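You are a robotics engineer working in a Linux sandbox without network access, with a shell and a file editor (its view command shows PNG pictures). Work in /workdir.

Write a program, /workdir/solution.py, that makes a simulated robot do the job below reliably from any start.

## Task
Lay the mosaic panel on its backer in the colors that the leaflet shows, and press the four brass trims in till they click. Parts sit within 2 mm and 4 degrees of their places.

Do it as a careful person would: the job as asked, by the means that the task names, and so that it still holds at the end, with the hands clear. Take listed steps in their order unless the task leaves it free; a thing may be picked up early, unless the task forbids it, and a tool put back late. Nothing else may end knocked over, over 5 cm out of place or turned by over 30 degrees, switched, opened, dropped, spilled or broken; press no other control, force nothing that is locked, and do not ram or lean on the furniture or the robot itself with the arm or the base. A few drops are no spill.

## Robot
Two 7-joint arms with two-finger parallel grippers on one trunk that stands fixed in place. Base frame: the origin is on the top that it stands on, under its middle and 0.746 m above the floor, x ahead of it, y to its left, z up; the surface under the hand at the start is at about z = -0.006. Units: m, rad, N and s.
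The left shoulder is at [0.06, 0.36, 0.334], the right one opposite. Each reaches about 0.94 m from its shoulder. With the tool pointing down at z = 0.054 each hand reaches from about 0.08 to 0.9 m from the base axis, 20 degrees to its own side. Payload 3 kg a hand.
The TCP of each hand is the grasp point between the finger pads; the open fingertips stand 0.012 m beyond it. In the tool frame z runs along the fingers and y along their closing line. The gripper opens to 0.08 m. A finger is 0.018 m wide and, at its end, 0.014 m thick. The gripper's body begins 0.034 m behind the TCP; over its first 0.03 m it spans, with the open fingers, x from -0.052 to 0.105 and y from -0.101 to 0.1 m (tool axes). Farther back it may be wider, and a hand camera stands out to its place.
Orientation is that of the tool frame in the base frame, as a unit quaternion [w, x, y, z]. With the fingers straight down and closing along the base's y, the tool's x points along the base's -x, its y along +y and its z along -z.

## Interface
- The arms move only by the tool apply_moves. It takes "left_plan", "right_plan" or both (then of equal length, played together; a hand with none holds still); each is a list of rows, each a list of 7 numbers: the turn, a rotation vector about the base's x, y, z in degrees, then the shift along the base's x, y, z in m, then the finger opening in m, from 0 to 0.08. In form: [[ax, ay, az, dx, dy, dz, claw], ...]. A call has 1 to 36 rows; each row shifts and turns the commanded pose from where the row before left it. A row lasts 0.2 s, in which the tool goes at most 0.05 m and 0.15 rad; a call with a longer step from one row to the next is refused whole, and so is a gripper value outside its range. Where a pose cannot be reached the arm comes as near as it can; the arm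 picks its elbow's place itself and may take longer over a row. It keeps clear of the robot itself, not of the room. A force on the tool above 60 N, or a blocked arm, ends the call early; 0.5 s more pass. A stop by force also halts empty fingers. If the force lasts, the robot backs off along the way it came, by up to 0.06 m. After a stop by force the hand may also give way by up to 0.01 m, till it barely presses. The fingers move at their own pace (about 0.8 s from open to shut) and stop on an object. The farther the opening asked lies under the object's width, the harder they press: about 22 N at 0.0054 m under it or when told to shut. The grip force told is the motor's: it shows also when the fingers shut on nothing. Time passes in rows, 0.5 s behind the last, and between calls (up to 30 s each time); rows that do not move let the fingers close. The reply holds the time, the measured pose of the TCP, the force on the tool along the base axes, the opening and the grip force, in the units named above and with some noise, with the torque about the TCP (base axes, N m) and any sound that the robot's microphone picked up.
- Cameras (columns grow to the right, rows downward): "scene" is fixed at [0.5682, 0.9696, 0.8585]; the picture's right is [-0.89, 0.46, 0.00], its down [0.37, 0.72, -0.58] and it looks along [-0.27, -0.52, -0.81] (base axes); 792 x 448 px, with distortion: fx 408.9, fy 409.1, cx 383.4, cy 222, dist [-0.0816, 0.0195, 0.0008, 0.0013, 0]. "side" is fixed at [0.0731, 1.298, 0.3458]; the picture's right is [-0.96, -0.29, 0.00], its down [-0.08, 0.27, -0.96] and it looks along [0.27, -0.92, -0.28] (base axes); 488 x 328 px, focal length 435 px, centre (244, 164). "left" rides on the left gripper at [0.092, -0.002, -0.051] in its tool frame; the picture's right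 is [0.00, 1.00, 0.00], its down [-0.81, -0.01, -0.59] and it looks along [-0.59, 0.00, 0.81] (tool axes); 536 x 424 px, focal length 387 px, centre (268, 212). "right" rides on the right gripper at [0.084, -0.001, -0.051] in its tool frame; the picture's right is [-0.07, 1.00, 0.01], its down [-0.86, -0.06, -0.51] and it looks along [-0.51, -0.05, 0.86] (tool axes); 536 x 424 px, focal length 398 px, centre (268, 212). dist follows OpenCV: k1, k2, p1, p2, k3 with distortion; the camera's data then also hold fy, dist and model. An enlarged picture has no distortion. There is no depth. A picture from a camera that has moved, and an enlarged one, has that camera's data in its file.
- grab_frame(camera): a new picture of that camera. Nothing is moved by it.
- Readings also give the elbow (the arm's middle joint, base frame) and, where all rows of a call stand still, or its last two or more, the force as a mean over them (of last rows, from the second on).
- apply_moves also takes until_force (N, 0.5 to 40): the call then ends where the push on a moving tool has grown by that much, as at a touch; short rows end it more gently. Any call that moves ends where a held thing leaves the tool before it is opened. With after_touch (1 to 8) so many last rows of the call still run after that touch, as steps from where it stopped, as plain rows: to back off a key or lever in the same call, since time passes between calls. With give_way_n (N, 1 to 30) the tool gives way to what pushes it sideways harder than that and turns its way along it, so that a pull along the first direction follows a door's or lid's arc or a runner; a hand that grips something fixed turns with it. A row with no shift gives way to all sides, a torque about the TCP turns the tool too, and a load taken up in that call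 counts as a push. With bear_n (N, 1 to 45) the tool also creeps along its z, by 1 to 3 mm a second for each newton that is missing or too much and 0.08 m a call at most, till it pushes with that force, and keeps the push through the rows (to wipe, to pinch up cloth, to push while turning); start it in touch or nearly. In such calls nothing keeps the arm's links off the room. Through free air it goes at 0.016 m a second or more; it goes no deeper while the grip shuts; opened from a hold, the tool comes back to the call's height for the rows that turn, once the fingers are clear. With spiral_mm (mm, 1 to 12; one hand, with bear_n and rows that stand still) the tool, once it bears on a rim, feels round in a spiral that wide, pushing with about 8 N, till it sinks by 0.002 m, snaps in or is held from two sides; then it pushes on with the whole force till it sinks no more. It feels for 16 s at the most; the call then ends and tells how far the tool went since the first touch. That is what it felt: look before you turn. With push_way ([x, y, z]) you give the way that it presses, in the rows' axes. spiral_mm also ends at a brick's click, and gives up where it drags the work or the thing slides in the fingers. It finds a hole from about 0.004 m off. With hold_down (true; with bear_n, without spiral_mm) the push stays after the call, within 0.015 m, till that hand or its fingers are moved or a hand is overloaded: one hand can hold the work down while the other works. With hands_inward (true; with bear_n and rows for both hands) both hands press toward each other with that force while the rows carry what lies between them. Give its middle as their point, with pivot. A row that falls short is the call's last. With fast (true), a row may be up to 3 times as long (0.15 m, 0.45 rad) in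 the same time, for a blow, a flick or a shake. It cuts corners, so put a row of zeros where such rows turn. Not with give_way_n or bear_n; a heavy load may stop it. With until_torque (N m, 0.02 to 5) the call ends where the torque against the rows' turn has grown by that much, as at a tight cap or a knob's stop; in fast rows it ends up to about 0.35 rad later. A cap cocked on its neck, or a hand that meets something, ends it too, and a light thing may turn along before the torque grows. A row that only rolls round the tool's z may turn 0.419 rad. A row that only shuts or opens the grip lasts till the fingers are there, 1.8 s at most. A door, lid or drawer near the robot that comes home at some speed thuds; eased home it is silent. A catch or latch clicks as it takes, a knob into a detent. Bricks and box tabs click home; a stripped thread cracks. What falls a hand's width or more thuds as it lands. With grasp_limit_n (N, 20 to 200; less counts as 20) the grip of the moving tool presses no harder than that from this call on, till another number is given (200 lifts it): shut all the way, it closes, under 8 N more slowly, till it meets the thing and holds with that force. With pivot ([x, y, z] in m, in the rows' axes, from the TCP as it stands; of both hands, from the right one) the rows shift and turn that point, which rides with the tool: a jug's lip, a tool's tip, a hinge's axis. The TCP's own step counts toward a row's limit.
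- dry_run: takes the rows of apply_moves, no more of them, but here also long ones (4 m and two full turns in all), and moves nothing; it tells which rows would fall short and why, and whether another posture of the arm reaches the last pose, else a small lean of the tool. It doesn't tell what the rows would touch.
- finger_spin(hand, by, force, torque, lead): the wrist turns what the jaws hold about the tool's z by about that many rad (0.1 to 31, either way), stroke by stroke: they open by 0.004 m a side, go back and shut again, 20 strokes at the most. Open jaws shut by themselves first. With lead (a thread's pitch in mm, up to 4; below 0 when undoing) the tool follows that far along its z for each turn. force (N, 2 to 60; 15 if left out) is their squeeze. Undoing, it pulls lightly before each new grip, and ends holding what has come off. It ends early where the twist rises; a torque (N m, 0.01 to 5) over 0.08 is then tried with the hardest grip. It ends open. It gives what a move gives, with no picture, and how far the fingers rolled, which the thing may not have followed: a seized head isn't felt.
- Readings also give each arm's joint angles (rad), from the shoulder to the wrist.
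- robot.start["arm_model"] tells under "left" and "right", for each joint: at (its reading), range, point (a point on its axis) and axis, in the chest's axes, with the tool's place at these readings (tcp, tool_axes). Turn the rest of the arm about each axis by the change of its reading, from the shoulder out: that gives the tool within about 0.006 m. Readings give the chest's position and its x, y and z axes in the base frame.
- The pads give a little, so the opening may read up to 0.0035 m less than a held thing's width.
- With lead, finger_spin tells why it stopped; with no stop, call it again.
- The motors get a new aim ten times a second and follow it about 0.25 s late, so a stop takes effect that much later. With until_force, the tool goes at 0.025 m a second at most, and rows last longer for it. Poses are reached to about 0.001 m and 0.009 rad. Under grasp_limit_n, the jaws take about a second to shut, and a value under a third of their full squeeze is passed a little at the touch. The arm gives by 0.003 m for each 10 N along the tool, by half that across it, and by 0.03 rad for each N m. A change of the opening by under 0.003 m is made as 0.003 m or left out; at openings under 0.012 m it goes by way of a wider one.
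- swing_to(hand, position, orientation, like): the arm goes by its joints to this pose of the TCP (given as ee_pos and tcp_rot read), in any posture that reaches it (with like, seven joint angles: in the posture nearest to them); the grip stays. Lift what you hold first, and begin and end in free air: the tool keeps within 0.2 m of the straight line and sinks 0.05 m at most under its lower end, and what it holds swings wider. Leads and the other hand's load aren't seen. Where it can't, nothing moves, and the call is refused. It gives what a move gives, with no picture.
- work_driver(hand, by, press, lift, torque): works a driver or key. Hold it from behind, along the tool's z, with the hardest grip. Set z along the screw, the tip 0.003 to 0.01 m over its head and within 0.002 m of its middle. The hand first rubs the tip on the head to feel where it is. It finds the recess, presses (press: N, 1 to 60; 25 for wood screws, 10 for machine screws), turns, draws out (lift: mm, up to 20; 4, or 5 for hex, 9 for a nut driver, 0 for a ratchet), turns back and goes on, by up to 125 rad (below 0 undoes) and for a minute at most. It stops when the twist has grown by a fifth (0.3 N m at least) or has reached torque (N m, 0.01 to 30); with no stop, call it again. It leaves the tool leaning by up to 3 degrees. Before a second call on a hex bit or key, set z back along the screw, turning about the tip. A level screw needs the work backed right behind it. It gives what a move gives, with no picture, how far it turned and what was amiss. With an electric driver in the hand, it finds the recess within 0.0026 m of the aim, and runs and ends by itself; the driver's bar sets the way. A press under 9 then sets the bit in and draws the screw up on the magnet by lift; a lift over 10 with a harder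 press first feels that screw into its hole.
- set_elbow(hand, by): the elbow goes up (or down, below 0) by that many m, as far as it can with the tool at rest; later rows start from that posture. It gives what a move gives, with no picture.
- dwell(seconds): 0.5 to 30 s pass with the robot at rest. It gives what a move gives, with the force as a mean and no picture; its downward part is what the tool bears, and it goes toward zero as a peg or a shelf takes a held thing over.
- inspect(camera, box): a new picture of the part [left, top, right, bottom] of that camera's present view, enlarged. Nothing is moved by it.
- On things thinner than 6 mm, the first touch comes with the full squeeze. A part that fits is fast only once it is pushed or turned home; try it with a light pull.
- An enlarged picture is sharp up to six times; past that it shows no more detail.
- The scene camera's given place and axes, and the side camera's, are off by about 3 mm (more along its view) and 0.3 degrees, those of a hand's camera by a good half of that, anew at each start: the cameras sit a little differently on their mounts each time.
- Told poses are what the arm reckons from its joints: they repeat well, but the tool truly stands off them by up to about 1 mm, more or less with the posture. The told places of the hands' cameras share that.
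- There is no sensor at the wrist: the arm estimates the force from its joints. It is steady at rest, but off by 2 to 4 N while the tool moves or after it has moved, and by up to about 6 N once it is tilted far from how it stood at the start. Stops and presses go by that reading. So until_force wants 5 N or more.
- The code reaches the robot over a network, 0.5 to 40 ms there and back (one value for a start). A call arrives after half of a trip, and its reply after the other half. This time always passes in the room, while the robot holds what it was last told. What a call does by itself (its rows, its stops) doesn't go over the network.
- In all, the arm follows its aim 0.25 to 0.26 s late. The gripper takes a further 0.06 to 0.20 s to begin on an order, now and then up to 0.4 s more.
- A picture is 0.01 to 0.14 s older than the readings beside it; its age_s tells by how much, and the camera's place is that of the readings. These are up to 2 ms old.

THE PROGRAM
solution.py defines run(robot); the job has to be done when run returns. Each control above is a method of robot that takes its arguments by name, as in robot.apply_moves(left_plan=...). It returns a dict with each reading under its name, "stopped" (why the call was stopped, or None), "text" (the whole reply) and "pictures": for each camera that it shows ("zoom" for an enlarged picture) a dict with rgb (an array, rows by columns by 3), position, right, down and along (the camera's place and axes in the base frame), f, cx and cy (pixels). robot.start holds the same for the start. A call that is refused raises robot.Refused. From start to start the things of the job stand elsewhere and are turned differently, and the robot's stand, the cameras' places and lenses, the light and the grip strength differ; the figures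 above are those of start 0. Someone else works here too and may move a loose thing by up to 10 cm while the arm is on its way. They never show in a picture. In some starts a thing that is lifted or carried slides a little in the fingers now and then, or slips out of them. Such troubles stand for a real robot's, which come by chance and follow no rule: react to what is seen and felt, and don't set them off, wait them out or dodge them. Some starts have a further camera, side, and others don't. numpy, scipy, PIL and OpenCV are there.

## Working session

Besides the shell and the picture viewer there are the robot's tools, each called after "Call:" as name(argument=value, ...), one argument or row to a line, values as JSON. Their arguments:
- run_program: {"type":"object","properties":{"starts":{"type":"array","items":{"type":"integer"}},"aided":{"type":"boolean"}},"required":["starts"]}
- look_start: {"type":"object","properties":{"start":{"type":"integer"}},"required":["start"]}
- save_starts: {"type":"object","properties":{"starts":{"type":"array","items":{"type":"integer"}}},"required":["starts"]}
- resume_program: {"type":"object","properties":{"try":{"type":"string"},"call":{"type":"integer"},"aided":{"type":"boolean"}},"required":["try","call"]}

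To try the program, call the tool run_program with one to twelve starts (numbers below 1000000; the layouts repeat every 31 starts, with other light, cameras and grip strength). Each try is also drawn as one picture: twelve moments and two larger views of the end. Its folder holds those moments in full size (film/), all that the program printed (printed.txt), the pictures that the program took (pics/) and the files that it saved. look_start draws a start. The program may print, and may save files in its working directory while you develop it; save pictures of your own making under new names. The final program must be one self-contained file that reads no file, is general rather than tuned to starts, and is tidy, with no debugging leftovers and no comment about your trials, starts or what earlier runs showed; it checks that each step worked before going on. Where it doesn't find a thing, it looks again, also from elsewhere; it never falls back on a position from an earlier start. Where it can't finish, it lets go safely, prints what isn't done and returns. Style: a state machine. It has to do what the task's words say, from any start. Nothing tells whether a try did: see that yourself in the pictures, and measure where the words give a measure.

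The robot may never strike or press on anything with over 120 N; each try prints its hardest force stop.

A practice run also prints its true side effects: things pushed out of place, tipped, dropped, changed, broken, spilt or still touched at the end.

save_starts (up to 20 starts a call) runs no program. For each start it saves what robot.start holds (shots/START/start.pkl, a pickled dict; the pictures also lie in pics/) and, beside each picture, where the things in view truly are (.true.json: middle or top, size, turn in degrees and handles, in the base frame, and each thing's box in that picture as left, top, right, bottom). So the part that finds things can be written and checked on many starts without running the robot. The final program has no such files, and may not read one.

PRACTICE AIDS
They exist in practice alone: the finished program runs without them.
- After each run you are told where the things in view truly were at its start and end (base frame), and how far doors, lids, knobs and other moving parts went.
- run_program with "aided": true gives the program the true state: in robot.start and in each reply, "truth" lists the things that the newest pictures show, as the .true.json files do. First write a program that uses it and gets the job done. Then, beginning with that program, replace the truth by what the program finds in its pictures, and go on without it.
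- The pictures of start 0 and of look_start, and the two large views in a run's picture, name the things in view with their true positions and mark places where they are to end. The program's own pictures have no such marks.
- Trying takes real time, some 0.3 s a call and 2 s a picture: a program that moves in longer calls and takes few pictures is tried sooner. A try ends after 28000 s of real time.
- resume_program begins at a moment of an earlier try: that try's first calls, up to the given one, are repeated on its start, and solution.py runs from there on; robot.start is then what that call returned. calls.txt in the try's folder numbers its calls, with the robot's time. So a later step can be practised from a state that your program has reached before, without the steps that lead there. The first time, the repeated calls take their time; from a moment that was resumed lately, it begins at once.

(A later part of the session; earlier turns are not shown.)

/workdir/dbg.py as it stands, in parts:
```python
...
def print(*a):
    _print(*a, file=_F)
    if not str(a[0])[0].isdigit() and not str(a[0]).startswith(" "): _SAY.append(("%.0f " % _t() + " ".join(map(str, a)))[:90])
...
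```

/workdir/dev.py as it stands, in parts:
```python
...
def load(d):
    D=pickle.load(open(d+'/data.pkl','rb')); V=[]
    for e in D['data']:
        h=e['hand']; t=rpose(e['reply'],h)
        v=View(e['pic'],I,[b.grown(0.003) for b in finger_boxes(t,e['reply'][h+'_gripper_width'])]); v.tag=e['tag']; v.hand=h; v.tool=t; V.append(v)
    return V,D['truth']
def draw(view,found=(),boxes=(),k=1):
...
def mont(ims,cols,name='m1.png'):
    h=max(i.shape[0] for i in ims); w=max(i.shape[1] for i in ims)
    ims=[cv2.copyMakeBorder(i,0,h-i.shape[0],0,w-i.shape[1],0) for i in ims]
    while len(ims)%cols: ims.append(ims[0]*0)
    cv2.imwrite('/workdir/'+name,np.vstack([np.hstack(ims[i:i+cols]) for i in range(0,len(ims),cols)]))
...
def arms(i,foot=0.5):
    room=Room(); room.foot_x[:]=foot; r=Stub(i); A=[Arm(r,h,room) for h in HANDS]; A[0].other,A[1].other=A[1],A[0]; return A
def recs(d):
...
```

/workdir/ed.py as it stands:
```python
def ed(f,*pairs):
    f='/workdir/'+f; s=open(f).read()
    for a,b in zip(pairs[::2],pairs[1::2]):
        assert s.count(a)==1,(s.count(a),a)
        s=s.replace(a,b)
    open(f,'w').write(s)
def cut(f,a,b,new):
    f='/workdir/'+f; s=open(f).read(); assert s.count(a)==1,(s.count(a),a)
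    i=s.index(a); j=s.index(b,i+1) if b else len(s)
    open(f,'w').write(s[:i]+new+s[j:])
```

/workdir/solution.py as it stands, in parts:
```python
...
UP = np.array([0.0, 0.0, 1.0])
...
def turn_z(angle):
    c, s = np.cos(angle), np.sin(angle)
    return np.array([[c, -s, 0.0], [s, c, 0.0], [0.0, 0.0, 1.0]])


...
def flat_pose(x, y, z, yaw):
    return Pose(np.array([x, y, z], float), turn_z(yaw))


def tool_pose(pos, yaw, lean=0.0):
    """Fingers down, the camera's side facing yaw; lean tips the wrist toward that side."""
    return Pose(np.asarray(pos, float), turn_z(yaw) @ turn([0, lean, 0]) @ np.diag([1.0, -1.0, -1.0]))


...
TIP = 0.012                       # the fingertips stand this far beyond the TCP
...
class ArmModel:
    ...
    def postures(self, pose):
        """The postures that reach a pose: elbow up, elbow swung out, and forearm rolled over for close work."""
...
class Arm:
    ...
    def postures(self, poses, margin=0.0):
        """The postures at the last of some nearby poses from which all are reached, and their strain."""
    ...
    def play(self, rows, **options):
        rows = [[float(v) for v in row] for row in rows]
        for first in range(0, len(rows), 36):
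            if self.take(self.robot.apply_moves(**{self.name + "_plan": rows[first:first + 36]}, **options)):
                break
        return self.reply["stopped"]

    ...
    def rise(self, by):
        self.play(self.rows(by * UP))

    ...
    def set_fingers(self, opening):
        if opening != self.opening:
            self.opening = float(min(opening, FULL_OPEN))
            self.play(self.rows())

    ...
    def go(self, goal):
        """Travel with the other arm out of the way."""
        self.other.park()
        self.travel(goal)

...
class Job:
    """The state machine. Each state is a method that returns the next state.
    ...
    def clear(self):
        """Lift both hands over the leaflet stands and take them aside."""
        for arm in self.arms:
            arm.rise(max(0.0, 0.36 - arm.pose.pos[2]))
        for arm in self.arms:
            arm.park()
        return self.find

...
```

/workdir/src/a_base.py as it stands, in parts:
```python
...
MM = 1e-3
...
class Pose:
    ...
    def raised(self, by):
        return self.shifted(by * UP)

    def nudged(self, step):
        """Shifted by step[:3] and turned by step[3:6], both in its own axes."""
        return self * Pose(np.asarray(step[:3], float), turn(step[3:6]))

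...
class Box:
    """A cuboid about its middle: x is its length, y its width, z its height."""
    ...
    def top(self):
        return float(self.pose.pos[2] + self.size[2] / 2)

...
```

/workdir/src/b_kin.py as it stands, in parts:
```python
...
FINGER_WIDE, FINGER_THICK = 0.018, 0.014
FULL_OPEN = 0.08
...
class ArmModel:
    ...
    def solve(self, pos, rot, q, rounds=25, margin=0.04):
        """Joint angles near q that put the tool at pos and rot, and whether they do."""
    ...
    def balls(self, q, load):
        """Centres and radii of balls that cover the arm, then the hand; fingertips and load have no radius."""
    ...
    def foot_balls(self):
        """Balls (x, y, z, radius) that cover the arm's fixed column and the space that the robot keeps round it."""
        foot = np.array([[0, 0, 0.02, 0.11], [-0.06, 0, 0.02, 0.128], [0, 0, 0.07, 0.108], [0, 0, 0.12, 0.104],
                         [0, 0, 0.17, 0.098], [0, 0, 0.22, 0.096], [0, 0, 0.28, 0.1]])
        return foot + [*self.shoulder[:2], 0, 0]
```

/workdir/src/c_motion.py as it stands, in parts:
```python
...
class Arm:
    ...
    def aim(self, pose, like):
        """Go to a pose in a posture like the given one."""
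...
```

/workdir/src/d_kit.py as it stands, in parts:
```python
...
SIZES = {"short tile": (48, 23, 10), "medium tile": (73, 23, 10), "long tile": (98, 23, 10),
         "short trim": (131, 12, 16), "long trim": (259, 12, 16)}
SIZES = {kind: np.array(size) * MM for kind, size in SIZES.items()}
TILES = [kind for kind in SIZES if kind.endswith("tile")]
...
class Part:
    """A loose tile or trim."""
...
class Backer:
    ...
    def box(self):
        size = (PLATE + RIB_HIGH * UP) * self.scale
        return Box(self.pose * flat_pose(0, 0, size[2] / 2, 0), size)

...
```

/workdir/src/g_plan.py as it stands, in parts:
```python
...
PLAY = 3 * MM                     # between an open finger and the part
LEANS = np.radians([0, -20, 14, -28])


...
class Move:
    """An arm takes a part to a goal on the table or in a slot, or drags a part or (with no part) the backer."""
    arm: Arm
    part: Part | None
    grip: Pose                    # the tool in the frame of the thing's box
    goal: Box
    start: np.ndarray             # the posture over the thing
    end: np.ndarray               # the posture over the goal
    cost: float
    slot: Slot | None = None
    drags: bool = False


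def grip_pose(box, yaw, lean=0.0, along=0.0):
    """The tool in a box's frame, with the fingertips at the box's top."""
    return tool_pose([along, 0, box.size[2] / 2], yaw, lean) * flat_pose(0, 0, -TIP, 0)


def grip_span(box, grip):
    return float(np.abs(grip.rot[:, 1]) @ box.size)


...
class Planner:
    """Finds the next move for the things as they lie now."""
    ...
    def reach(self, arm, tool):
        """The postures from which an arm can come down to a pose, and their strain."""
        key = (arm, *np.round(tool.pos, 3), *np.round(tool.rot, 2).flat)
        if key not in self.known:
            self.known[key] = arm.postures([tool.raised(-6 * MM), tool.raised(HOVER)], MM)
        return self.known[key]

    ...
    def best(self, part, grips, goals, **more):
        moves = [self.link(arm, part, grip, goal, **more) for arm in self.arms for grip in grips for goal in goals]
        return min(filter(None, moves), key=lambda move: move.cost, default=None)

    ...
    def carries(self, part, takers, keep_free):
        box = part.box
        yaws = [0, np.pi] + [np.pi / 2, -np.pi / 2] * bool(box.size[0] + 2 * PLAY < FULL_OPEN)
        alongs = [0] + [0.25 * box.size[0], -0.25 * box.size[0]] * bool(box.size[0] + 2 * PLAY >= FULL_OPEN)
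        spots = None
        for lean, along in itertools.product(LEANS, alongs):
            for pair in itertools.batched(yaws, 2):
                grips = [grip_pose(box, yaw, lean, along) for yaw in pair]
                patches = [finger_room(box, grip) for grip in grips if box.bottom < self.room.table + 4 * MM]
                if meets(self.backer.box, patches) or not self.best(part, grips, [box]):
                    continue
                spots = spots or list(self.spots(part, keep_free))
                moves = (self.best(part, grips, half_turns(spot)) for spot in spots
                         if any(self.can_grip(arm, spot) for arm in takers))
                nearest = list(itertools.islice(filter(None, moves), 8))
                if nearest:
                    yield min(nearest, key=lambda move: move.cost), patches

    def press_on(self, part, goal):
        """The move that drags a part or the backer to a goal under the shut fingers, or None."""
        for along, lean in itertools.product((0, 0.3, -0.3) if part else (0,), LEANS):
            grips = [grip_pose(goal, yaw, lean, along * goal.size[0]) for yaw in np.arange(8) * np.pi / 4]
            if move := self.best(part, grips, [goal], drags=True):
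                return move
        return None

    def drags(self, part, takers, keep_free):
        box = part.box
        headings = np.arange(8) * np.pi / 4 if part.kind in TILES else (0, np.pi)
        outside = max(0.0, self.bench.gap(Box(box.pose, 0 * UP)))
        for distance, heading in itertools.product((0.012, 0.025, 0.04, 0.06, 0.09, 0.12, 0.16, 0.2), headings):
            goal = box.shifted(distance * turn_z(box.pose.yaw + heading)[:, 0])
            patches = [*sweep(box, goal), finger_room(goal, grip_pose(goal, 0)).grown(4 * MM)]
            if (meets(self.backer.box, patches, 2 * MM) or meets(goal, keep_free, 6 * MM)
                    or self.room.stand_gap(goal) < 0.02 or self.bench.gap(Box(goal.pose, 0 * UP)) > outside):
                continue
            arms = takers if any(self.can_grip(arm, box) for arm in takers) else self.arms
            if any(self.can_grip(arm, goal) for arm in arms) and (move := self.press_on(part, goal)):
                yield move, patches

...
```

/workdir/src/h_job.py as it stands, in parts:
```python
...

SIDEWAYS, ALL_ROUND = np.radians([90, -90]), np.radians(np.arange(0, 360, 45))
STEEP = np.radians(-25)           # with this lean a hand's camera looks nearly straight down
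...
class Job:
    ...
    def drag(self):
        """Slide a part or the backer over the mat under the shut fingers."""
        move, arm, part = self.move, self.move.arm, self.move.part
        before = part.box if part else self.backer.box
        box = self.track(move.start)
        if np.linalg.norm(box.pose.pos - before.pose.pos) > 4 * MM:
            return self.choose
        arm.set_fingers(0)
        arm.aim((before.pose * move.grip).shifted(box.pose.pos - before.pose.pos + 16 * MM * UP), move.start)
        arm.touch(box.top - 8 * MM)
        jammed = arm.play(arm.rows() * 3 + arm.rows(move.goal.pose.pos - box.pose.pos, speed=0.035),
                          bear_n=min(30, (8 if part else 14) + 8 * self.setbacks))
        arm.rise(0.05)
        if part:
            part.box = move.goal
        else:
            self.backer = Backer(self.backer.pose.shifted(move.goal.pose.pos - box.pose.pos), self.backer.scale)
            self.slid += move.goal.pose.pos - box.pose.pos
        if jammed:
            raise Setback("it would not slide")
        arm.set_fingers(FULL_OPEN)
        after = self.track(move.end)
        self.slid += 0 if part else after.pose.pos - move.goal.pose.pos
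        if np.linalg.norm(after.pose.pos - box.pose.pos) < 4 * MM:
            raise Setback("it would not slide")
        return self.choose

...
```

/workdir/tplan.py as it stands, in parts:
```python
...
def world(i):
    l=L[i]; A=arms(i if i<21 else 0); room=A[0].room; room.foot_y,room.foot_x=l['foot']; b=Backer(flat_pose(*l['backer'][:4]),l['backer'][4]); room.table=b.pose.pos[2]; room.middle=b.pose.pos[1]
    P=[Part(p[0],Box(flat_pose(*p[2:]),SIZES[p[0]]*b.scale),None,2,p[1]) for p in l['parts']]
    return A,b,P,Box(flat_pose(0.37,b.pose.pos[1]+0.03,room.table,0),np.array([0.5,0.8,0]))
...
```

```bash
cd /workdir; for s in 4 35 66; do sed -n '/survey/,$p' runs/024_start$s/log.txt | grep -v ASTRAY | cut -c1-150 | { if [ $s = 4 ]; then cat; else grep -v "touch\|width\|drag$\|pick$"; fi; }; done; python - <<'EOF'
from dev import *
ims=[]
for s in (4,35):
    fs=sorted(glob.glob(f'runs/024_start{s}/pics/*.png')); 
    V=recs(f'024_start{s}'); ims+=[draw(v) for v in V if v.load]+[draw([v for v in V if v.state=='drag'][5])]
mont(ims,3)
EOF
```

```text
 108.4 survey
    #16 fit_backer 0.89 reach 4.0 d [-0.1 -0.  -0. ] -0.06 deg
    parts 19 of 19, cpu 6.9
 151.5 pick
    #23 fit_box 0.97 d [ 0.3 -0.5 -0. ] [ 0.  -0.  -0.7]
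    touch -0.7 over table, 5.3 over lowest
    width -0.7
    #24 fit_box 0.73 d [-0.   0.1  0. ] [-0.  -0.   0.1]
 170.6 put
    touch 1.3 over table, 5.9 over lowest
 177.0 pick
    #25 fit_box 0.97 d [ 1.6 -1.5  0. ] [ 0.  -0.  -0.8]
    touch -0.5 over table, 5.5 over lowest
    width -0.7
    #26 fit_box 0.73 d [-0.  0.  0.] [-0.  -0.1 -0. ]
 194.5 put
    touch 1.6 over table, 6.3 over lowest
 200.3 drag
    #27 fit_box 0.97 d [ 1.8 -1.2 -0. ] [ 0.  -0.  -0.7]
    touch 15.2 over table, 7.8 over lowest
    bear 8 [0.2, -3.3, 5.8] : [[1.0, 0.0, 0.0], [0.0, 1.0, 0.0], [0.0, 0.0, 1.0]]
    #28 fit_box 0.97 d [ 0.5  0.1 -0. ] [-0.  -0.  -0.8]
 217.4 drag
    #29 fit_box 0.97 d [ 0.1 -0.1 -0. ] [-0.   0.  -0.7]
    touch 14.9 over table, 7.5 over lowest
    bear 8 [1.1, -0.5, 8.5] : [[1.0, 0.0, 0.0], [0.0, 1.0, 0.0], [0.0, 0.0, 1.0]]
    #30 fit_box 0.98 d [ 1.2 -0.6 -0. ] [-0.   0.  -0.9]
 233.2 drag
    #31 fit_box 0.97 d [ 0.1 -0.1 -0. ] [-0.   0.  -0.9]
    touch 14.8 over table, 7.4 over lowest
    bear 8 [-4.0, -0.9, 8.1] : [[1.0, 0.0, 0.0], [0.0, 1.0, 0.0], [0.0, 0.0, 1.0]]
    #32 fit_box 0.97 d [ 1.7 -0.5 -0. ] [-0.   0.  -0.9]
 248.1 drag
    #33 fit_box 0.95 d [1.5 0.7 0. ] [-0.   0.  -1.2]
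    touch 9.3 over table, 7.7 over lowest
    bear 8 [0.3, -2.9, 7.8] : [[1.0, 0.0, 0.0001], [0.0, 1.0, 0.0001], [-0.0001, -0.0001, 1.0]]
    #34 fit_box 0.95 d [ 1.8 -0.6  0. ] [-0.   0.  -1.2]
 277.1 drag
    #35 fit_backer 0.78 reach 4.0 d [ 0.   0.4 -0. ] 0.05 deg
    touch 11.1 over table, 3.7 over lowest
    bear 14 [2.6, 3.1, 11.2] : [[1.0, 0.0, 0.0002], [0.0, 1.0, 0.0], [-0.0002, 0.0, 1.0]]
    #36 fit_backer 0.81 reach 4.0 d [ 1.5 -0.7 -0. ] -0.07 deg
 293.9 drag
    #37 fit_backer 0.81 reach 4.0 d [ 0.  -0.1 -0. ] -0.01 deg
    touch 11.4 over table, 4.0 over lowest
    bear 14 [-3.3, 0.6, 14.8] : [[1.0, 0.0, 0.0002], [0.0, 1.0, 0.0], [-0.0002, 0.0, 1.0]]
    #38 fit_backer 0.80 reach 4.0 d [-0.2  0.1  0. ] 0.66 deg
 309.1 finish
Not done: white long tile of step 2, black short tile of step 2, brown medium tile of step 2, green medium tile of step 3, brown long tile of step 3, 
 112.7 survey
    #16 fit_backer 0.85 reach 4.0 d [ 0.4 -0.1 -0. ] -0.02 deg
    parts 19 of 19, cpu 6.8
    #23 fit_box 0.96 d [ 0.2 -1.   0. ] [ 0.   0.  -0.8]
    #24 fit_box 0.73 d [0.4 0.1 0.2] [-0.  -0.4  0.1]
 172.5 put
    #25 fit_box 0.96 d [ 0.8 -0.2  0. ] [ 0.  -0.  -0.8]
    #26 fit_box 0.73 d [-0.  -0.   0.1] [ 0.  -0.2  0. ]
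 196.9 put
    #27 fit_box 0.96 d [1.3 0.1 0. ] [ 0.   0.  -0.9]
    bear 8 [0.2, -2.5, 5.8] : [[1.0, 0.0, 0.0], [0.0, 1.0, 0.0], [0.0, 0.0, 1.0]]
    #28 fit_box 0.96 d [ 0.9 -0.4  0. ] [ 0.   0.  -0.8]
    #29 fit_box 0.96 d [2.3 0.3 0. ] [ 0.  -0.  -0.8]
    bear 8 [0.7, 0.2, 5.1] : [[1.0, 0.0, 0.0], [0.0, 1.0, 0.0], [0.0, 0.0, 1.0]]
    #30 fit_box 0.97 d [ 1.2 -0.5  0. ] [ 0.   0.  -0.9]
    #31 fit_box 0.96 d [ 2.  -0.2  0. ] [ 0.   0.  -0.9]
    bear 8 [-3.0, 0.7, 7.4] : [[1.0, 0.0, 0.0], [0.0, 1.0, 0.0], [0.0, 0.0, 1.0]]
    #32 fit_box 0.96 d [ 1.6 -0.1  0. ] [0.  0.  0.9]
    #33 fit_box 0.94 d [1. 0. 0.] [0.  0.  1.3]
    bear 8 [2.1, -2.8, 8.7] : [[1.0, 0.0, 0.0001], [0.0, 1.0, 0.0], [-0.0001, 0.0, 1.0]]
    #34 fit_box 0.90 d [ 2.3  1.  -0. ] [ 0.   0.  -1.3]
    #35 fit_backer 0.88 reach 4.0 d [ 0.3  0.4 -0. ] 0.03 deg
    bear 14 [2.3, 0.2, 14.3] : [[1.0, 0.0, 0.0002], [0.0, 1.0, 0.0], [-0.0002, 0.0, 1.0]]
    #36 fit_backer 0.87 reach 4.0 d [ 1.2  1.6 -0. ] 0.09 deg
    #37 fit_backer 0.85 reach 4.0 d [ 0.1  0.  -0. ] 0.01 deg
    bear 14 [-3.5, -0.4, 15.0] : [[1.0, 0.0, 0.0002], [0.0, 1.0, 0.0], [-0.0002, 0.0, 1.0]]
    #38 fit_backer 0.89 reach 4.0 d [ 0.2  1.  -0. ] 0.01 deg
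 315.7 finish
Not done: white long tile of step 2, black short tile of step 2, brown medium tile of step 2, green medium tile of step 3, brown long tile of step 3, 
 108.9 survey
    #16 fit_backer 0.90 reach 4.0 d [-0.1  0.6 -0. ] -0.09 deg
    parts 19 of 19, cpu 6.9
    #23 fit_box 0.97 d [-0.6 -0.3  0. ] [ 0.   0.  -0.7]
    #24 fit_box 0.73 d [0.  0.1 0.1] [-0.   0.4  0. ]
 169.5 put
    #25 fit_box 0.97 d [ 0.  -0.6  0. ] [ 0.   0.  -0.8]
    #26 fit_box 0.73 d [0. 0. 0.] [-0.  0. -0.]
 193.8 put
    #27 fit_box 0.96 d [ 0.2 -0.1 -0. ] [ 0.  -0.  -0.7]
    bear 8 [-0.7, -2.1, 5.2] : [[1.0, 0.0, 0.0], [0.0, 1.0, 0.0], [0.0, 0.0, 1.0]]
    #28 fit_box 0.97 d [ 0.1 -0.3 -0. ] [ 0.  -0.  -0.7]
    #29 fit_box 0.97 d [ 0.4  0.2 -0. ] [ 0.  -0.  -0.7]
    bear 8 [1.2, 2.5, 6.9] : [[1.0, 0.0, 0.0], [0.0, 1.0, 0.0], [0.0, 0.0, 1.0]]
    #30 fit_box 0.97 d [-0.8 -0.7 -0. ] [ 0.  -0.  -0.7]
    #31 fit_box 0.97 d [-0.1 -0.1 -0. ] [ 0.  -0.  -0.7]
    bear 8 [-3.1, 2.4, 9.6] : [[1.0, 0.0, 0.0001], [0.0, 1.0, 0.0], [-0.0001, 0.0, 1.0]]
    #32 fit_box 0.97 d [ 0.8  1.8 -0. ] [ 0.  -0.  -1.2]
    #33 fit_box 0.96 d [ 0.1  1.9 -0. ] [ 0.  -0.   1.3]
    bear 8 [1.7, 0.9, 8.8] : [[1.0, 0.0, 0.0001], [0.0, 1.0, 0.0], [-0.0001, 0.0, 1.0]]
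    #34 fit_box 0.96 d [ 1.7  1.9 -0. ] [ 0.  -0.   1.4]
    #35 fit_backer 0.93 reach 4.0 d [ 0.6 -0.9 -0. ] 0.07 deg
    bear 14 [5.9, 4.3, 5.5] : [[1.0, 0.0, 0.0001], [0.0, 1.0, 0.0], [-0.0001, 0.0, 1.0]]
    #36 fit_backer 0.92 reach 4.0 d [1.1 1.1 0. ] 0.02 deg
    #37 fit_backer 0.92 reach 4.0 d [ 0.2  0.3 -0. ] -0.00 deg
    bear 14 [-6.0, 1.0, 14.8] : [[1.0, 0.0, 0.0002], [0.0, 1.0, -0.0001], [-0.0002, 0.0001, 1.0]]
    #38 fit_backer 0.92 reach 4.0 d [-1.1  1.3  0. ] -0.25 deg
 307.4 finish
Not done: white long tile of step 2, black short tile of step 2, brown medium tile of step 2, green medium tile of step 3, brown long tile of step 3, 
```

View /workdir/m1.png

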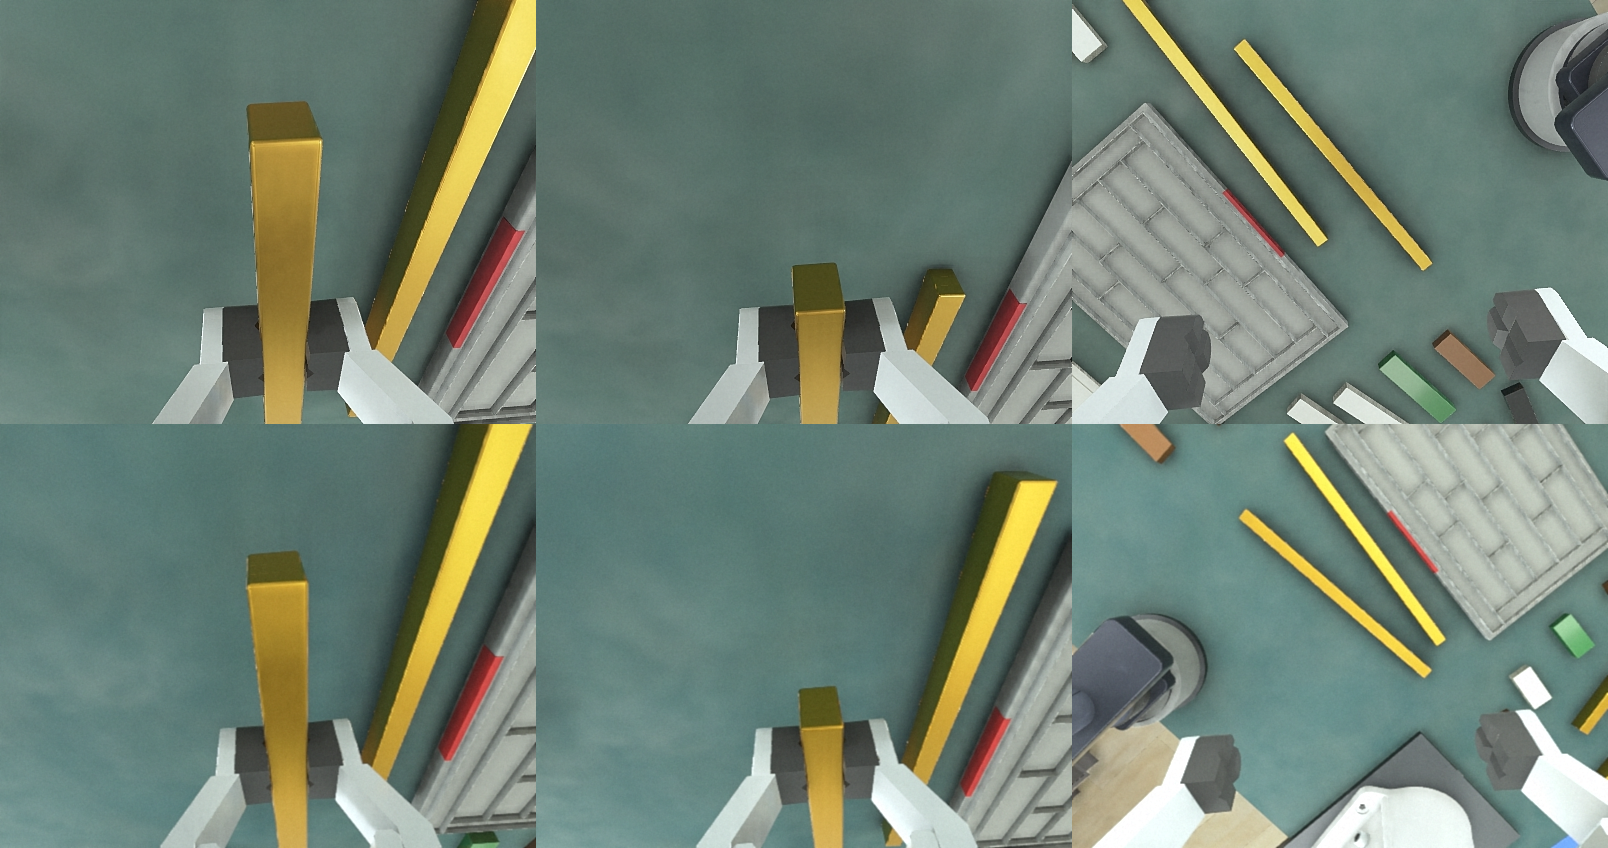

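```bash
cd /workdir && cat > ex12.py <<'EOF'


import pickle, re
def run(robot):
    j = Job(robot); j.room.foot_x[:] = 0.46; j.room.table = -0.007
    j.clear(); out = []
    arm = j.arms[1]; base = np.array([0.06, 0.36, 0])
    for bearing in np.radians([-80, -55, -30, 0, 40]):
        u = turn_z(bearing)[:, 0]
        for lean, dy in ((0, 0), (14, 0), (20, 0), (14, 35), (14, -35), (-28, 180), (0, 90), (-28, 135), (-28, -135)):
            def pose(r, z): return tool_pose(base + r * u + z * UP, bearing + np.radians(dy), np.radians(lean)) * flat_pose(0, 0, -TIP, 0)
            for r0 in (0.19, 0.21, 0.24):
                q, s = arm.postures([pose(r0, 0.05)], 0.004)
                if len(q): break
            else: continue
            try: arm.go(q[s.argmin()])
            except Setback: continue
            sh = -u * 0.1
            rows = [[0, 0, 0, 0, 0, -0.047, 0.0]] + [[0, 0, 0, *(sh / 35).tolist(), 0.0]] * 35
            arm.set_fingers(0)
            t = robot.dry_run(right_plan=rows)["text"]; m = re.search(r'\(row (\d+): ([^;]*);', t)
            out.append(dict(b=np.degrees(bearing), lean=lean, dy=dy, r=m and r0 - (int(m[1]) - 1) * 0.1 / 35, why=m and m[2], q=arm.joints, pos=arm.pose.pos - 0.047 * UP + (sh * (int(m[1]) - 1) / 35 if m else 0), rot=arm.pose.rot))
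    pickle.dump(out, open("dry.pkl", "wb"))
EOF
cat src/*.py ex12.py > solution.py
```

```text
(no output)
```

Call:
run_program(
  starts=[4],
  aided=true,
)

```text
start 4: the program ran to its end; ended at 120 s after 83 calls; force stops 0; side effects: none; picture: runs/025_start4/film.png
truly, at the start (base frame, m): ribbed backer middle [0.372, -0.099, 0.0], turned -92.0 degrees; long white tile middle [0.383, 0.114, -0.003], turned -81.0 degrees; short black tile middle [0.452, 0.117, -0.003], turned -95.0 degrees; medium brown tile middle [0.275, 0.265, -0.003], turned -95.0 degrees; medium green tile middle [0.46, 0.316, -0.003], turned -98.0 degrees; long brown tile middle [0.168, 0.176, -0.003], turned -90.0 degrees; short white tile middle [0.283, -0.303, -0.003], turned -95.0 degrees; short brown tile middle [0.416, -0.289, -0.003], turned -95.0 degrees; medium white tile middle [0.384, 0.299, -0.003], turned -71.0 degrees; long black tile middle [0.228, 0.257, -0.003], turned 74.0 degrees; long green tile middle [0.286, 0.14, -0.003], turned -86.0 degrees; medium black tile middle [0.468, -0.306, -0.003], turned -77.0 degrees; short brown tile middle [0.234, -0.33, -0.003], turned -100.0 degrees; medium brown tile middle [0.232, 0.148, -0.003], turned -86.0 degrees; short green tile middle [0.35, -0.287, -0.003], turned 89.0 degrees; long white tile middle [0.34, 0.136, -0.003], turned -80.0 degrees
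truly, at the end (base frame, m): ribbed backer middle [0.372, -0.099, 0.0], turned -92.0 degrees; long white tile middle [0.383, 0.114, -0.003], turned -81.0 degrees; short black tile middle [0.452, 0.117, -0.003], turned -95.0 degrees; medium brown tile middle [0.275, 0.265, -0.003], turned -95.0 degrees; medium green tile middle [0.46, 0.316, -0.003], turned -98.0 degrees; long brown tile middle [0.173, 0.239, -0.003], turned -90.0 degrees; short white tile middle [0.283, -0.303, -0.003], turned -95.0 degrees; short brown tile middle [0.416, -0.289, -0.003], turned -95.0 degrees; medium white tile middle [0.384, 0.299, -0.003], turned -71.0 degrees; long black tile middle [0.228, 0.257, -0.003], turned 74.0 degrees; long green tile middle [0.286, 0.14, -0.003], turned -86.0 degrees; medium black tile middle [0.468, -0.306, -0.003], turned -77.0 degrees; short brown tile middle [0.234, -0.33, -0.003], turned -100.0 degrees; medium brown tile middle [0.232, 0.148, -0.003], turned -86.0 degrees; short green tile middle [0.35, -0.287, -0.003], turned 89.0 degrees; long white tile middle [0.34, 0.136, -0.003], turned -80.0 degrees
```

```bash
cd /workdir && cat > t29.py <<'EOF'
from tplan import *
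A,b,P,bench=world(4); a=A[1]
for e in pickle.load(open('runs/025_start4/dry.pkl','rb')):
    q,_=a.model.solve(e['pos'],e['rot'],e['q']); c,r=a.model.balls(q,None); B=a.other.model.foot_balls()
    g=np.linalg.norm(c[0,11:,None]-B[:,:3],axis=2)-r[11:,None]-B[:,3]; i,j=np.unravel_index(g.argmin(),g.shape)
    print('%4.0f %3d %4d'%(e['b'],e['lean'],e['dy']),e['r'] and '%.3f'%e['r'],e['why'] and e['why'][-9:],'%.0f(%d,%d)'%(g.min()/MM,i+11,j))
EOF
python t29.py | paste - - -
```

```text
 -80  14    0 None None 59(63,2)	 -80  20    0 None None 47(63,2)	 -80  14   35 None None 31(19,2)
 -80 -28  180 None None 11(61,3)	 -80 -28  135 None None 6(40,1)	 -80 -28 -135 None None 28(58,2)
 -55   0    0 None None 20(63,2)	 -55  14    0 None None 39(63,2)	 -55  20    0 None None 41(18,6)
 -55  14   35 None None 31(19,2)	 -55  14  -35 None None 31(37,2)	 -55 -28  180 None None 10(61,3)
 -55   0   90 None None 2(19,2)	 -55 -28  135 None None 28(40,2)	 -55 -28 -135 None None 29(58,2)
 -30   0    0 None None 30(18,5)	 -30  14    0 None None 25(18,5)	 -30  20    0 None None 34(18,6)
 -30  14   35 None None 31(19,2)	 -30  14  -35 None None 32(37,2)	 -30 -28  180 None None 11(61,3)
 -30   0   90 None None 2(19,2)	 -30 -28  135 None None 10(18,5)	 -30 -28 -135 None None 29(58,2)
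   0  14    0 None None 49(18,6)	   0  20    0 None None 53(18,6)	   0  14  -35 None None 54(18,5)
   0 -28  180 None None 10(61,3)		
```

```bash
cd /workdir && cat > ex12.py <<'EOF'


import pickle, re
def run(robot):
    j = Job(robot); j.room.foot_x[:] = 0.46; j.room.table = -0.007
    j.clear(); out = []
    arm = j.arms[1]; base = np.array([0.06, 0.36, 0]); arm.set_fingers(0)
    for bearing in np.radians([-95, -10]):
        u = turn_z(bearing)[:, 0]
        for lean, dy in ((0, 0), (14, 0), (20, 0), (14, 35), (14, -35), (-28, 180), (0, 90), (-28, 135), (-28, -135)):
            def pose(r, z): return tool_pose(base + r * u + z * UP, bearing + np.radians(dy), np.radians(lean)) * flat_pose(0, 0, -TIP, 0)
            for r0 in np.arange(0.14, 0.26, 0.005):
                q, s = arm.postures([pose(r0, 0.03)], 0.008)
                if len(q): break
            else: continue
            try: arm.go(q[s.argmin()])
            except Setback: continue
            arm.rise(-0.024); p0 = arm.pose.pos
            t = robot.dry_run(right_plan=[[0, 0, 0, *(-u * 0.002).tolist(), 0.0]] * 36)["text"]
            arm.play(arm.rows(-u * 0.034, speed=0.015), until_force=8)
            got = (p0 - arm.pose.pos) @ u
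            out.append(dict(b=np.degrees(bearing), lean=lean, dy=dy, r=r0 - got, why=None, q=arm.joints, pos=arm.pose.pos, rot=arm.pose.rot))
            print(lean, dy, "%.3f %.3f" % (r0, got), t[28:40], "|", arm.reply["text"].split("\n")[-1][-110:])
            arm.play(arm.rows(u * 0.04)); arm.rise(0.04)
    pickle.dump(out, open("dry.pkl", "wb"))
EOF
cat src/*.py ex12.py > solution.py
```

```text
(no output)
```

Call:
run_program(
  starts=[4],
  aided=true,
)

```text
start 4: the program ran to its end; ended at 103 s after 64 calls; force stops 0; side effects: none; picture: runs/026_start4/film.png
truly, at the start (base frame, m): ribbed backer middle [0.372, -0.099, 0.0], turned -92.0 degrees; long white tile middle [0.383, 0.114, -0.003], turned -81.0 degrees; short black tile middle [0.452, 0.117, -0.003], turned -95.0 degrees; medium brown tile middle [0.275, 0.265, -0.003], turned -95.0 degrees; medium green tile middle [0.46, 0.316, -0.003], turned -98.0 degrees; long brown tile middle [0.168, 0.176, -0.003], turned -90.0 degrees; short white tile middle [0.283, -0.303, -0.003], turned -95.0 degrees; short brown tile middle [0.416, -0.289, -0.003], turned -95.0 degrees; medium white tile middle [0.384, 0.299, -0.003], turned -71.0 degrees; long black tile middle [0.228, 0.257, -0.003], turned 74.0 degrees; long green tile middle [0.286, 0.14, -0.003], turned -86.0 degrees; medium black tile middle [0.468, -0.306, -0.003], turned -77.0 degrees; short brown tile middle [0.234, -0.33, -0.003], turned -100.0 degrees; medium brown tile middle [0.232, 0.148, -0.003], turned -86.0 degrees; short green tile middle [0.35, -0.287, -0.003], turned 89.0 degrees; long white tile middle [0.34, 0.136, -0.003], turned -80.0 degrees
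truly, at the end (base frame, m): ribbed backer middle [0.372, -0.099, 0.0], turned -92.0 degrees; long white tile middle [0.383, 0.114, -0.003], turned -81.0 degrees; short black tile middle [0.452, 0.117, -0.003], turned -95.0 degrees; medium brown tile middle [0.275, 0.265, -0.003], turned -95.0 degrees; medium green tile middle [0.46, 0.316, -0.003], turned -98.0 degrees; long brown tile middle [0.168, 0.176, -0.003], turned -90.0 degrees; short white tile middle [0.283, -0.303, -0.003], turned -95.0 degrees; short brown tile middle [0.416, -0.289, -0.003], turned -95.0 degrees; medium white tile middle [0.384, 0.299, -0.003], turned -71.0 degrees; long black tile middle [0.228, 0.257, -0.003], turned 74.0 degrees; long green tile middle [0.286, 0.14, -0.003], turned -86.0 degrees; medium black tile middle [0.468, -0.306, -0.003], turned -77.0 degrees; short brown tile middle [0.234, -0.33, -0.003], turned -100.0 degrees; medium brown tile middle [0.232, 0.148, -0.003], turned -86.0 degrees; short green tile middle [0.35, -0.287, -0.003], turned 89.0 degrees; long white tile middle [0.34, 0.136, -0.003], turned -80.0 degrees
0 0 0.215 0.034  | chest axes: [[1.0, 0.0, 0.0], [0.0, 1.0, 0.0], [0.0, 0.0, 1.0]]
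14 0 0.190 0.035  | chest axes: [[1.0, 0.0, 0.0], [0.0, 1.0, 0.0], [0.0, 0.0, 1.0]]
20 0 0.170 0.033  | chest axes: [[1.0, 0.0, 0.0], [0.0, 1.0, 0.0], [0.0, 0.0, 1.0]]
14 35 0.230 0.034  | chest axes: [[1.0, 0.0, 0.0], [0.0, 1.0, 0.0], [0.0, 0.0, 1.0]]
14 -35 0.165 0.023  | chest axes: [[1.0, 0.0, 0.0], [0.0, 1.0, 0.0], [0.0, 0.0, 1.0]]
-28 180 0.190 0.028  | chest axes: [[1.0, 0.0, 0.0], [0.0, 1.0, 0.0], [0.0, 0.0, 1.0]]
0 90 0.220 0.015  | chest axes: [[1.0, 0.0, 0.0], [0.0, 1.0, 0.0], [0.0, 0.0, 1.0]]
-28 135 0.170 0.025  | chest axes: [[1.0, 0.0, 0.0], [0.0, 1.0, 0.0], [0.0, 0.0, 1.0]]
```

```bash
cd /workdir && sed -i 's/025_/026_/' t29.py; python t29.py | paste - - -
```

```text
 -10   0    0 0.181 None -0(18,5)	 -10  14    0 0.155 None 4(63,2)	 -10  20    0 0.137 None -6(63,2)
 -10  14   35 0.196 None 17(18,6)	 -10  14  -35 0.142 None -8(37,2)	 -10 -28  180 0.162 None -17(61,3)
 -10   0   90 0.205 None -4(19,2)	 -10 -28  135 0.145 None -13(61,3)	
```

```bash
cd /workdir && python - <<'EOF'
from ed import *
ed('src/b_kin.py','[0, 0, 0.22, 0.096], [0, 0, 0.28, 0.1]','[0, 0, 0.22, 0.09], [0, 0, 0.28, 0.095]')
cut('src/g_plan.py','def grip_pose(','def grip_span(','''def grip_pose(box, yaw, lean=0.0, along=0.0, side=0):
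    """The tool in a box's frame, with the fingertips at the box's top. With a side, only one open finger is there."""
    tips = tool_pose([along, 0, (box.size[2] + FINGER_WIDE * abs(np.sin(lean))) / 2], yaw, lean)
    return tips.nudged([0, 0, 0, -0.09 * side, 0, 0]) * flat_pose(0, side * (FULL_OPEN + FINGER_THICK) / 2, -TIP, 0)


''')
cut('src/g_plan.py','    def press_on(','    def drags(','''    def press_on(self, part, goal):
        """The move that drags a part or the backer to a goal under the fingertips, or None."""
        for side, along, lean in itertools.product((0, 1, -1), (0, 0.3, -0.3), LEANS) if part else [(0, 0, 0)]:
            grips = [grip_pose(goal, yaw, lean, along * goal.size[0], side) for yaw in ALL_ROUND]
            if move := self.best(part, grips, [goal], drags=True, opening=abs(side) * FULL_OPEN):
                return move
        return None

''')
ed('src/g_plan.py','''        headings = np.arange(8) * np.pi / 4 if part.kind in TILES else (0, np.pi)
''','','0.2), headings):','0.2), ALL_ROUND):','''LEANS = np.radians([0, -20, 14, -28])
''','''LEANS = np.radians([0, -20, 18, -28])
ALL_ROUND = np.radians(np.arange(0, 360, 45))
''','''    drags: bool = False
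''','''    drags: bool = False
    opening: float = 0.0          # of the fingers while they drag
''','tool.raised(-6 * MM)','tool.raised(-4 * MM)',
'''        alongs = [0] + [0.25 * box.size[0], -0.25 * box.size[0]] * bool(box.size[0] + 2 * PLAY >= FULL_OPEN)
''','''        alongs = np.array([0, 0.5, -0.5, 1, -1]) * (box.size[0] / 2 - 0.012)
''')
ed('src/h_job.py','SIDEWAYS, ALL_ROUND = np.radians([90, -90]), np.radians(np.arange(0, 360, 45))','SIDEWAYS = np.radians([90, -90])',
'''        arm.set_fingers(0)
        arm.aim((before''','''        arm.set_fingers(move.opening)
        arm.aim((before''','under the shut fingers."""\n        move, arm, part = self.move, self.move.arm, self.move.part\n        before','under the fingertips."""\n        move, arm, part = self.move, self.move.arm, self.move.part\n        before')
EOF
cat > t30.py <<'EOF'
from tplan import *
import json
for i in (3,6,7,10,15,17,18,20,13,16,9):
    T={}
    for f in glob.glob(f'/workdir/shots/{i}/**/*.true.json',recursive=True):
        d=json.load(open(f)); d=d if isinstance(d,list) else d.get('things',d)
        for t in d: T[str(t['centre'])]=t
    B=[t for t in T.values() if 'backer' in t['name']][0]; sc=B['size'][0]/0.275; z=B['foot_top_z'][0]
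    A=arms(i,B['centre'][0]+0.11); room=A[0].room; room.table=z; room.middle=B['centre'][1]
    b=Backer(flat_pose(*B['centre'][:2],z,np.radians(B['yaw'])),sc)
    for t in T.values():
        c=t['centre']
        if 'tile' in t['name'] and (np.hypot(c[0]-.06,abs(c[1])-.36)<0.15 or np.hypot(*c[:2])<0.15):
            k=t['name'].split(); p=Part(k[0]+' tile',Box(flat_pose(*c,np.radians(t['yaw'])),SIZES[k[0]+' tile']*sc),None,2,k[1])
            pl=Planner(A,b,[p],None); n=[]
            for side in (0,1,-1):
                n.append([sum(bool(pl.best(p,[grip_pose(p.box,y,l,al*p.box.size[0],side)],[p.box])) for y in ALL_ROUND for al in (0,.3,-.3)) for l in LEANS])
            print(i,t['name'],c,t['yaw'],n)
EOF
(python t30.py > o30.txt &) ; time python tplan.py; cat o30.txt
```

```text
0 [ 0.4067  0.365  -0.0054] gap 0.022 19
  step 2 left drag None [0.407 0.365] [-0.015  0.   ] lean 0 along 0.000 cost 0.5 10.4s
  step 2 left carry brass long trim [0.285 0.381] [0.025 0.294] lean 0 along 0.054 cost 3.4 18.2s
  step 2 left drag None [0.392 0.365] [-0.025  0.   ] lean 0 along 0.000 cost 1.0 0.6s
  step 3 left drag brown long tile [0.52  0.711] [-0.036  0.048] lean 0 along 0.000 cost 0.2 1.0s
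  step 3 right carry white short tile [0.328 0.187] [ 0.002 -0.032] lean 0 along 0.000 cost 0.3 0.7s
  step 5 right drag green long tile [0.433 0.133] [-0.025  0.002] lean 0 along 0.000 cost 0.2 1.3s
  step 5 right carry brown short tile [0.194 0.235] [ 0.036 -0.02 ] lean 0 along 0.000 cost 0.6 1.0s
  step 6 left drag white long tile [0.499 0.593] [-0.01  0.16] lean 0 along 0.000 cost 0.3 1.3s
  step 8 left carry brass long trim [0.221 0.414] [0.049 0.041] lean 0 along 0.108 cost 3.0 1.6s
  extra 9 left 0 39s
2 [ 0.3616  0.4151 -0.01  ] gap 0.015 19
  step 2 left drag None [0.362 0.415] [-0.024  0.024] lean 0 along 0.000 cost 1.3 10.0s
  step 3 left carry green medium tile [0.421 0.808] [-0.051 -0.123] lean 0 along 0.000 cost 0.5 0.3s
  step 4 left drag black long tile [0.426 0.645] [-0.025 -0.003] lean 0 along 0.000 cost 0.2 0.7s
  step 5 right carry brown short tile [0.15  0.227] [ 0.08  -0.002] lean 18 along 0.000 cost 0.8 1.7s
  step 6 right carry green short tile [0.418 0.236] [-0.048  0.009] lean 0 along 0.000 cost 0.4 0.6s
  step 8 left drag brass long trim [0.235 0.415] [-0.001  0.2  ] lean 20 along 0.077 cost 2.5 1.8s
  step 8 left drag None [0.338 0.439] [-0.024  0.024] lean 0 along 0.000 cost 1.7 1.0s
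  step 8 left carry brass long trim [0.184 0.401] [0.006 0.124] lean 0 along 0.117 cost 2.9 1.5s
  extra 8 left 0 20s
4 [ 0.3719 -0.0975 -0.0071] gap 0.043 19
  step 2 right carry white long tile [0.383 0.114] [-0.153  0.018] lean 0 along -0.035 cost 0.5 2.4s
  step 2 right carry black short tile [0.452 0.117] [-0.042  0.015] lean 0 along 0.000 cost 0.2 0.8s
  step 3 left carry green medium tile [0.459 0.317] [-0.029 -0.105] lean 0 along 0.000 cost 0.4 0.6s
  step 4 right carry black long tile [0.228 0.257] [-0.058 -0.044] lean 20 along -0.035 cost 1.2 1.7s
  step 5 right carry black medium tile [ 0.467 -0.306] [-0.057  0.378] lean 0 along 0.000 cost 0.5 2.4s
  step 5 right carry brown short tile [ 0.234 -0.329] [0.056 0.022] lean 0 along 0.000 cost 3.7 2.3s
  step 8 right drag None [ 0.372 -0.098] [-0.025  0.   ] lean 0 along 0.000 cost 0.2 0.6s
  extra 7 left 0 14s
7 [ 0.3694 -0.0784 -0.0025] gap 0.018 19
  step 2 right drag None [ 0.369 -0.078] [-0.025  0.   ] lean 0 along 0.000 cost 0.2 0.6s
  step 4 left drag black long tile [0.452 0.137] [-0.046  0.038] lean 0 along 0.000 cost 0.3 1.1s
  step 5 left drag brown short tile [ 0.134 -0.244] [-0.009  0.059] lean 18 along 0.015 cost 0.8 2.9s
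  step 6 right drag brown medium tile [ 0.441 -0.299] [-0.04   0.001] lean 0 along 0.000 cost 0.3 1.3s
  step 6 left drag white long tile [0.436 0.279] [-0.04   0.003] lean 0 along 0.000 cost 0.3 1.4s
  step 8 left carry brass long trim [ 0.226 -0.118] [-0.016 -0.011] lean 0 along 0.063 cost 0.2 11.6s
  step 8 right drag None [ 0.344 -0.078] [-0.025  0.   ] lean 0 along 0.000 cost 0.2 0.5s
  step 8 left carry brass long trim [ 0.21  -0.128] [-0.02  0.02] lean 28 along -0.126 cost 1.1 1.2s
  extra 8 left 0 23s
9 [ 0.3527 -0.0595 -0.0031] gap 0.000 19
  step 2 left drag None [ 0.353 -0.059] [-0.025  0.   ] lean 0 along 0.000 cost 0.2 10.8s
  step 2 right carry brass long trim [ 0.155 -0.012] [-0.005  0.103] lean 0 along 0.116 cost 0.5 21.2s
  step 2 left carry brass long trim [ 0.215 -0.102] [-0.065 -0.087] lean 0 along 0.000 cost 0.4 15.0s
  step 2 left drag None [ 0.328 -0.059] [-0.025  0.   ] lean 0 along 0.000 cost 0.2 0.6s
  step 2 right carry black short tile [ 0.071 -0.166] [0.239 0.297] lean 0 along -0.006 cost 3.2 0.8s
  step 3 right carry green medium tile [0.384 0.288] [-0.074 -0.098] lean 0 along 0.000 cost 0.5 0.5s
  step 4 left drag white medium tile [0.04 0.17] [ 0.003 -0.025] lean 5 along 0.000 cost 3.2 3.8s
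  step 4 left drag black long tile [0.406 0.142] [-0.025 -0.001] lean 0 along 0.000 cost 0.2 1.1s
  step 5 left carry brown short tile [ 0.379 -0.247] [-0.109 -0.003] lean 0 along 0.000 cost 0.4 0.8s
  step 6 left carry brown medium tile [0.229 0.328] [ 0.021 -0.058] lean 0 along 0.000 cost 4.0 1.6s
  step 7 right carry brass short trim [ 0.219 -0.373] [ 0.011 -0.016] lean 0 along 0.026 cost 3.9 1.2s
  step 8 right drag None [ 0.303 -0.059] [-0.015  0.   ] lean 0 along 0.000 cost 0.2 0.5s
  extra 12 left 0 60s
10 [ 0.3479 -0.125  -0.0012] gap 0.022 19
  step 2 left drag brass long trim [ 0.195 -0.1  ] [-0.017  0.018] lean 0 along 0.000 cost 0.2 25.1s
  step 2 left drag brass long trim [ 0.236 -0.087] [-0.016  0.019] lean 0 along 0.000 cost 0.2 17.4s
  step 2 left drag None [ 0.348 -0.125] [-0.025  0.   ] lean 0 along 0.000 cost 0.2 0.7s
  step 2 right carry brown medium tile [ 0.399 -0.343] [-0.109  0.448] lean 0 along 0.012 cost 1.1 1.8s
  step 3 left carry green medium tile [0.463 0.192] [-0.133 -0.067] lean 0 along 0.000 cost 0.4 0.8s
  step 3 left drag white short tile [ 0.187 -0.307] [ 0.09  -0.002] lean 18 along 0.014 cost 1.5 7.1s
  step 3 right carry black long tile [0.375 0.09 ] [-0.045  0.015] lean 0 along 0.000 cost 0.3 3.3s
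  step 3 left drag brown long tile [0.422 0.08 ] [-0.024  0.006] lean 0 along 0.000 cost 0.2 1.4s
  step 5 left carry brown short tile [ 0.145 -0.214] [ 0.145 -0.101] lean 20 along 0.011 cost 0.8 3.0s
  step 6 right carry brown medium tile [0.185 0.265] [ 0.025 -0.04 ] lean 20 along -0.024 cost 0.9 2.1s
  step 8 right carry brass long trim [ 0.22  -0.067] [-0.03  -0.007] lean 0 along 0.115 cost 0.3 12.3s
  step 8 left drag None [ 0.323 -0.125] [-0.025  0.   ] lean 0 along 0.000 cost 0.2 0.5s
  step 8 left carry brass long trim [ 0.19  -0.075] [-0.02 -0.12] lean 0 along 0.115 cost 0.5 2.0s
  extra 13 left 0 80s
3 medium black tile [0.155, 0.265, 0.004] -90.0 [[0, 0, 1, 0], [0, 1, 1, 1], [0, 0, 2, 1]]
6 medium white tile [0.171, 0.271, -0.004] -60.0 [[0, 0, 2, 0], [1, 0, 3, 2], [1, 1, 3, 1]]
6 short brown tile [0.162, -0.278, -0.004] -88.0 [[0, 0, 0, 0], [0, 0, 1, 0], [0, 0, 0, 0]]
6 long white tile [0.117, 0.088, -0.004] 94.0 [[8, 4, 8, 4], [8, 4, 7, 6], [8, 5, 6, 7]]
7 short brown tile [0.135, -0.244, 0.002] -82.0 [[0, 0, 1, 0], [0, 0, 2, 0], [0, 1, 2, 1]]
10 short white tile [0.188, -0.307, 0.003] 88.0 [[0, 0, 1, 0], [0, 0, 2, 1], [0, 0, 3, 0]]
15 short black tile [0.115, 0.078, 0.001] -55.0 [[2, 1, 7, 3], [2, 4, 6, 6], [5, 4, 8, 4]]
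15 short white tile [0.138, 0.255, 0.001] 67.0 [[0, 0, 0, 0], [0, 0, 0, 0], [0, 0, 2, 1]]
17 short green tile [0.121, -0.227, -0.002] 56.0 [[0, 0, 2, 0], [0, 1, 4, 1], [1, 2, 4, 2]]
18 medium brown tile [0.189, 0.318, -0.003] 97.0 [[0, 0, 2, 0], [0, 0, 2, 0], [0, 1, 2, 1]]
20 medium white tile [0.127, 0.245, 0.002] -102.0 [[0, 0, 1, 0], [0, 1, 1, 1], [0, 0, 2, 0]]
13 short black tile [0.118, -0.046, -0.001] 123.0 [[0, 0, 3, 0], [3, 3, 4, 3], [2, 1, 4, 2]]
16 medium white tile [0.13, 0.054, -0.001] 43.0 [[2, 2, 5, 4], [6, 5, 7, 5], [5, 4, 7, 5]]
real	3m57.883s
user	3m40.517s
sys	0m6.814s
```

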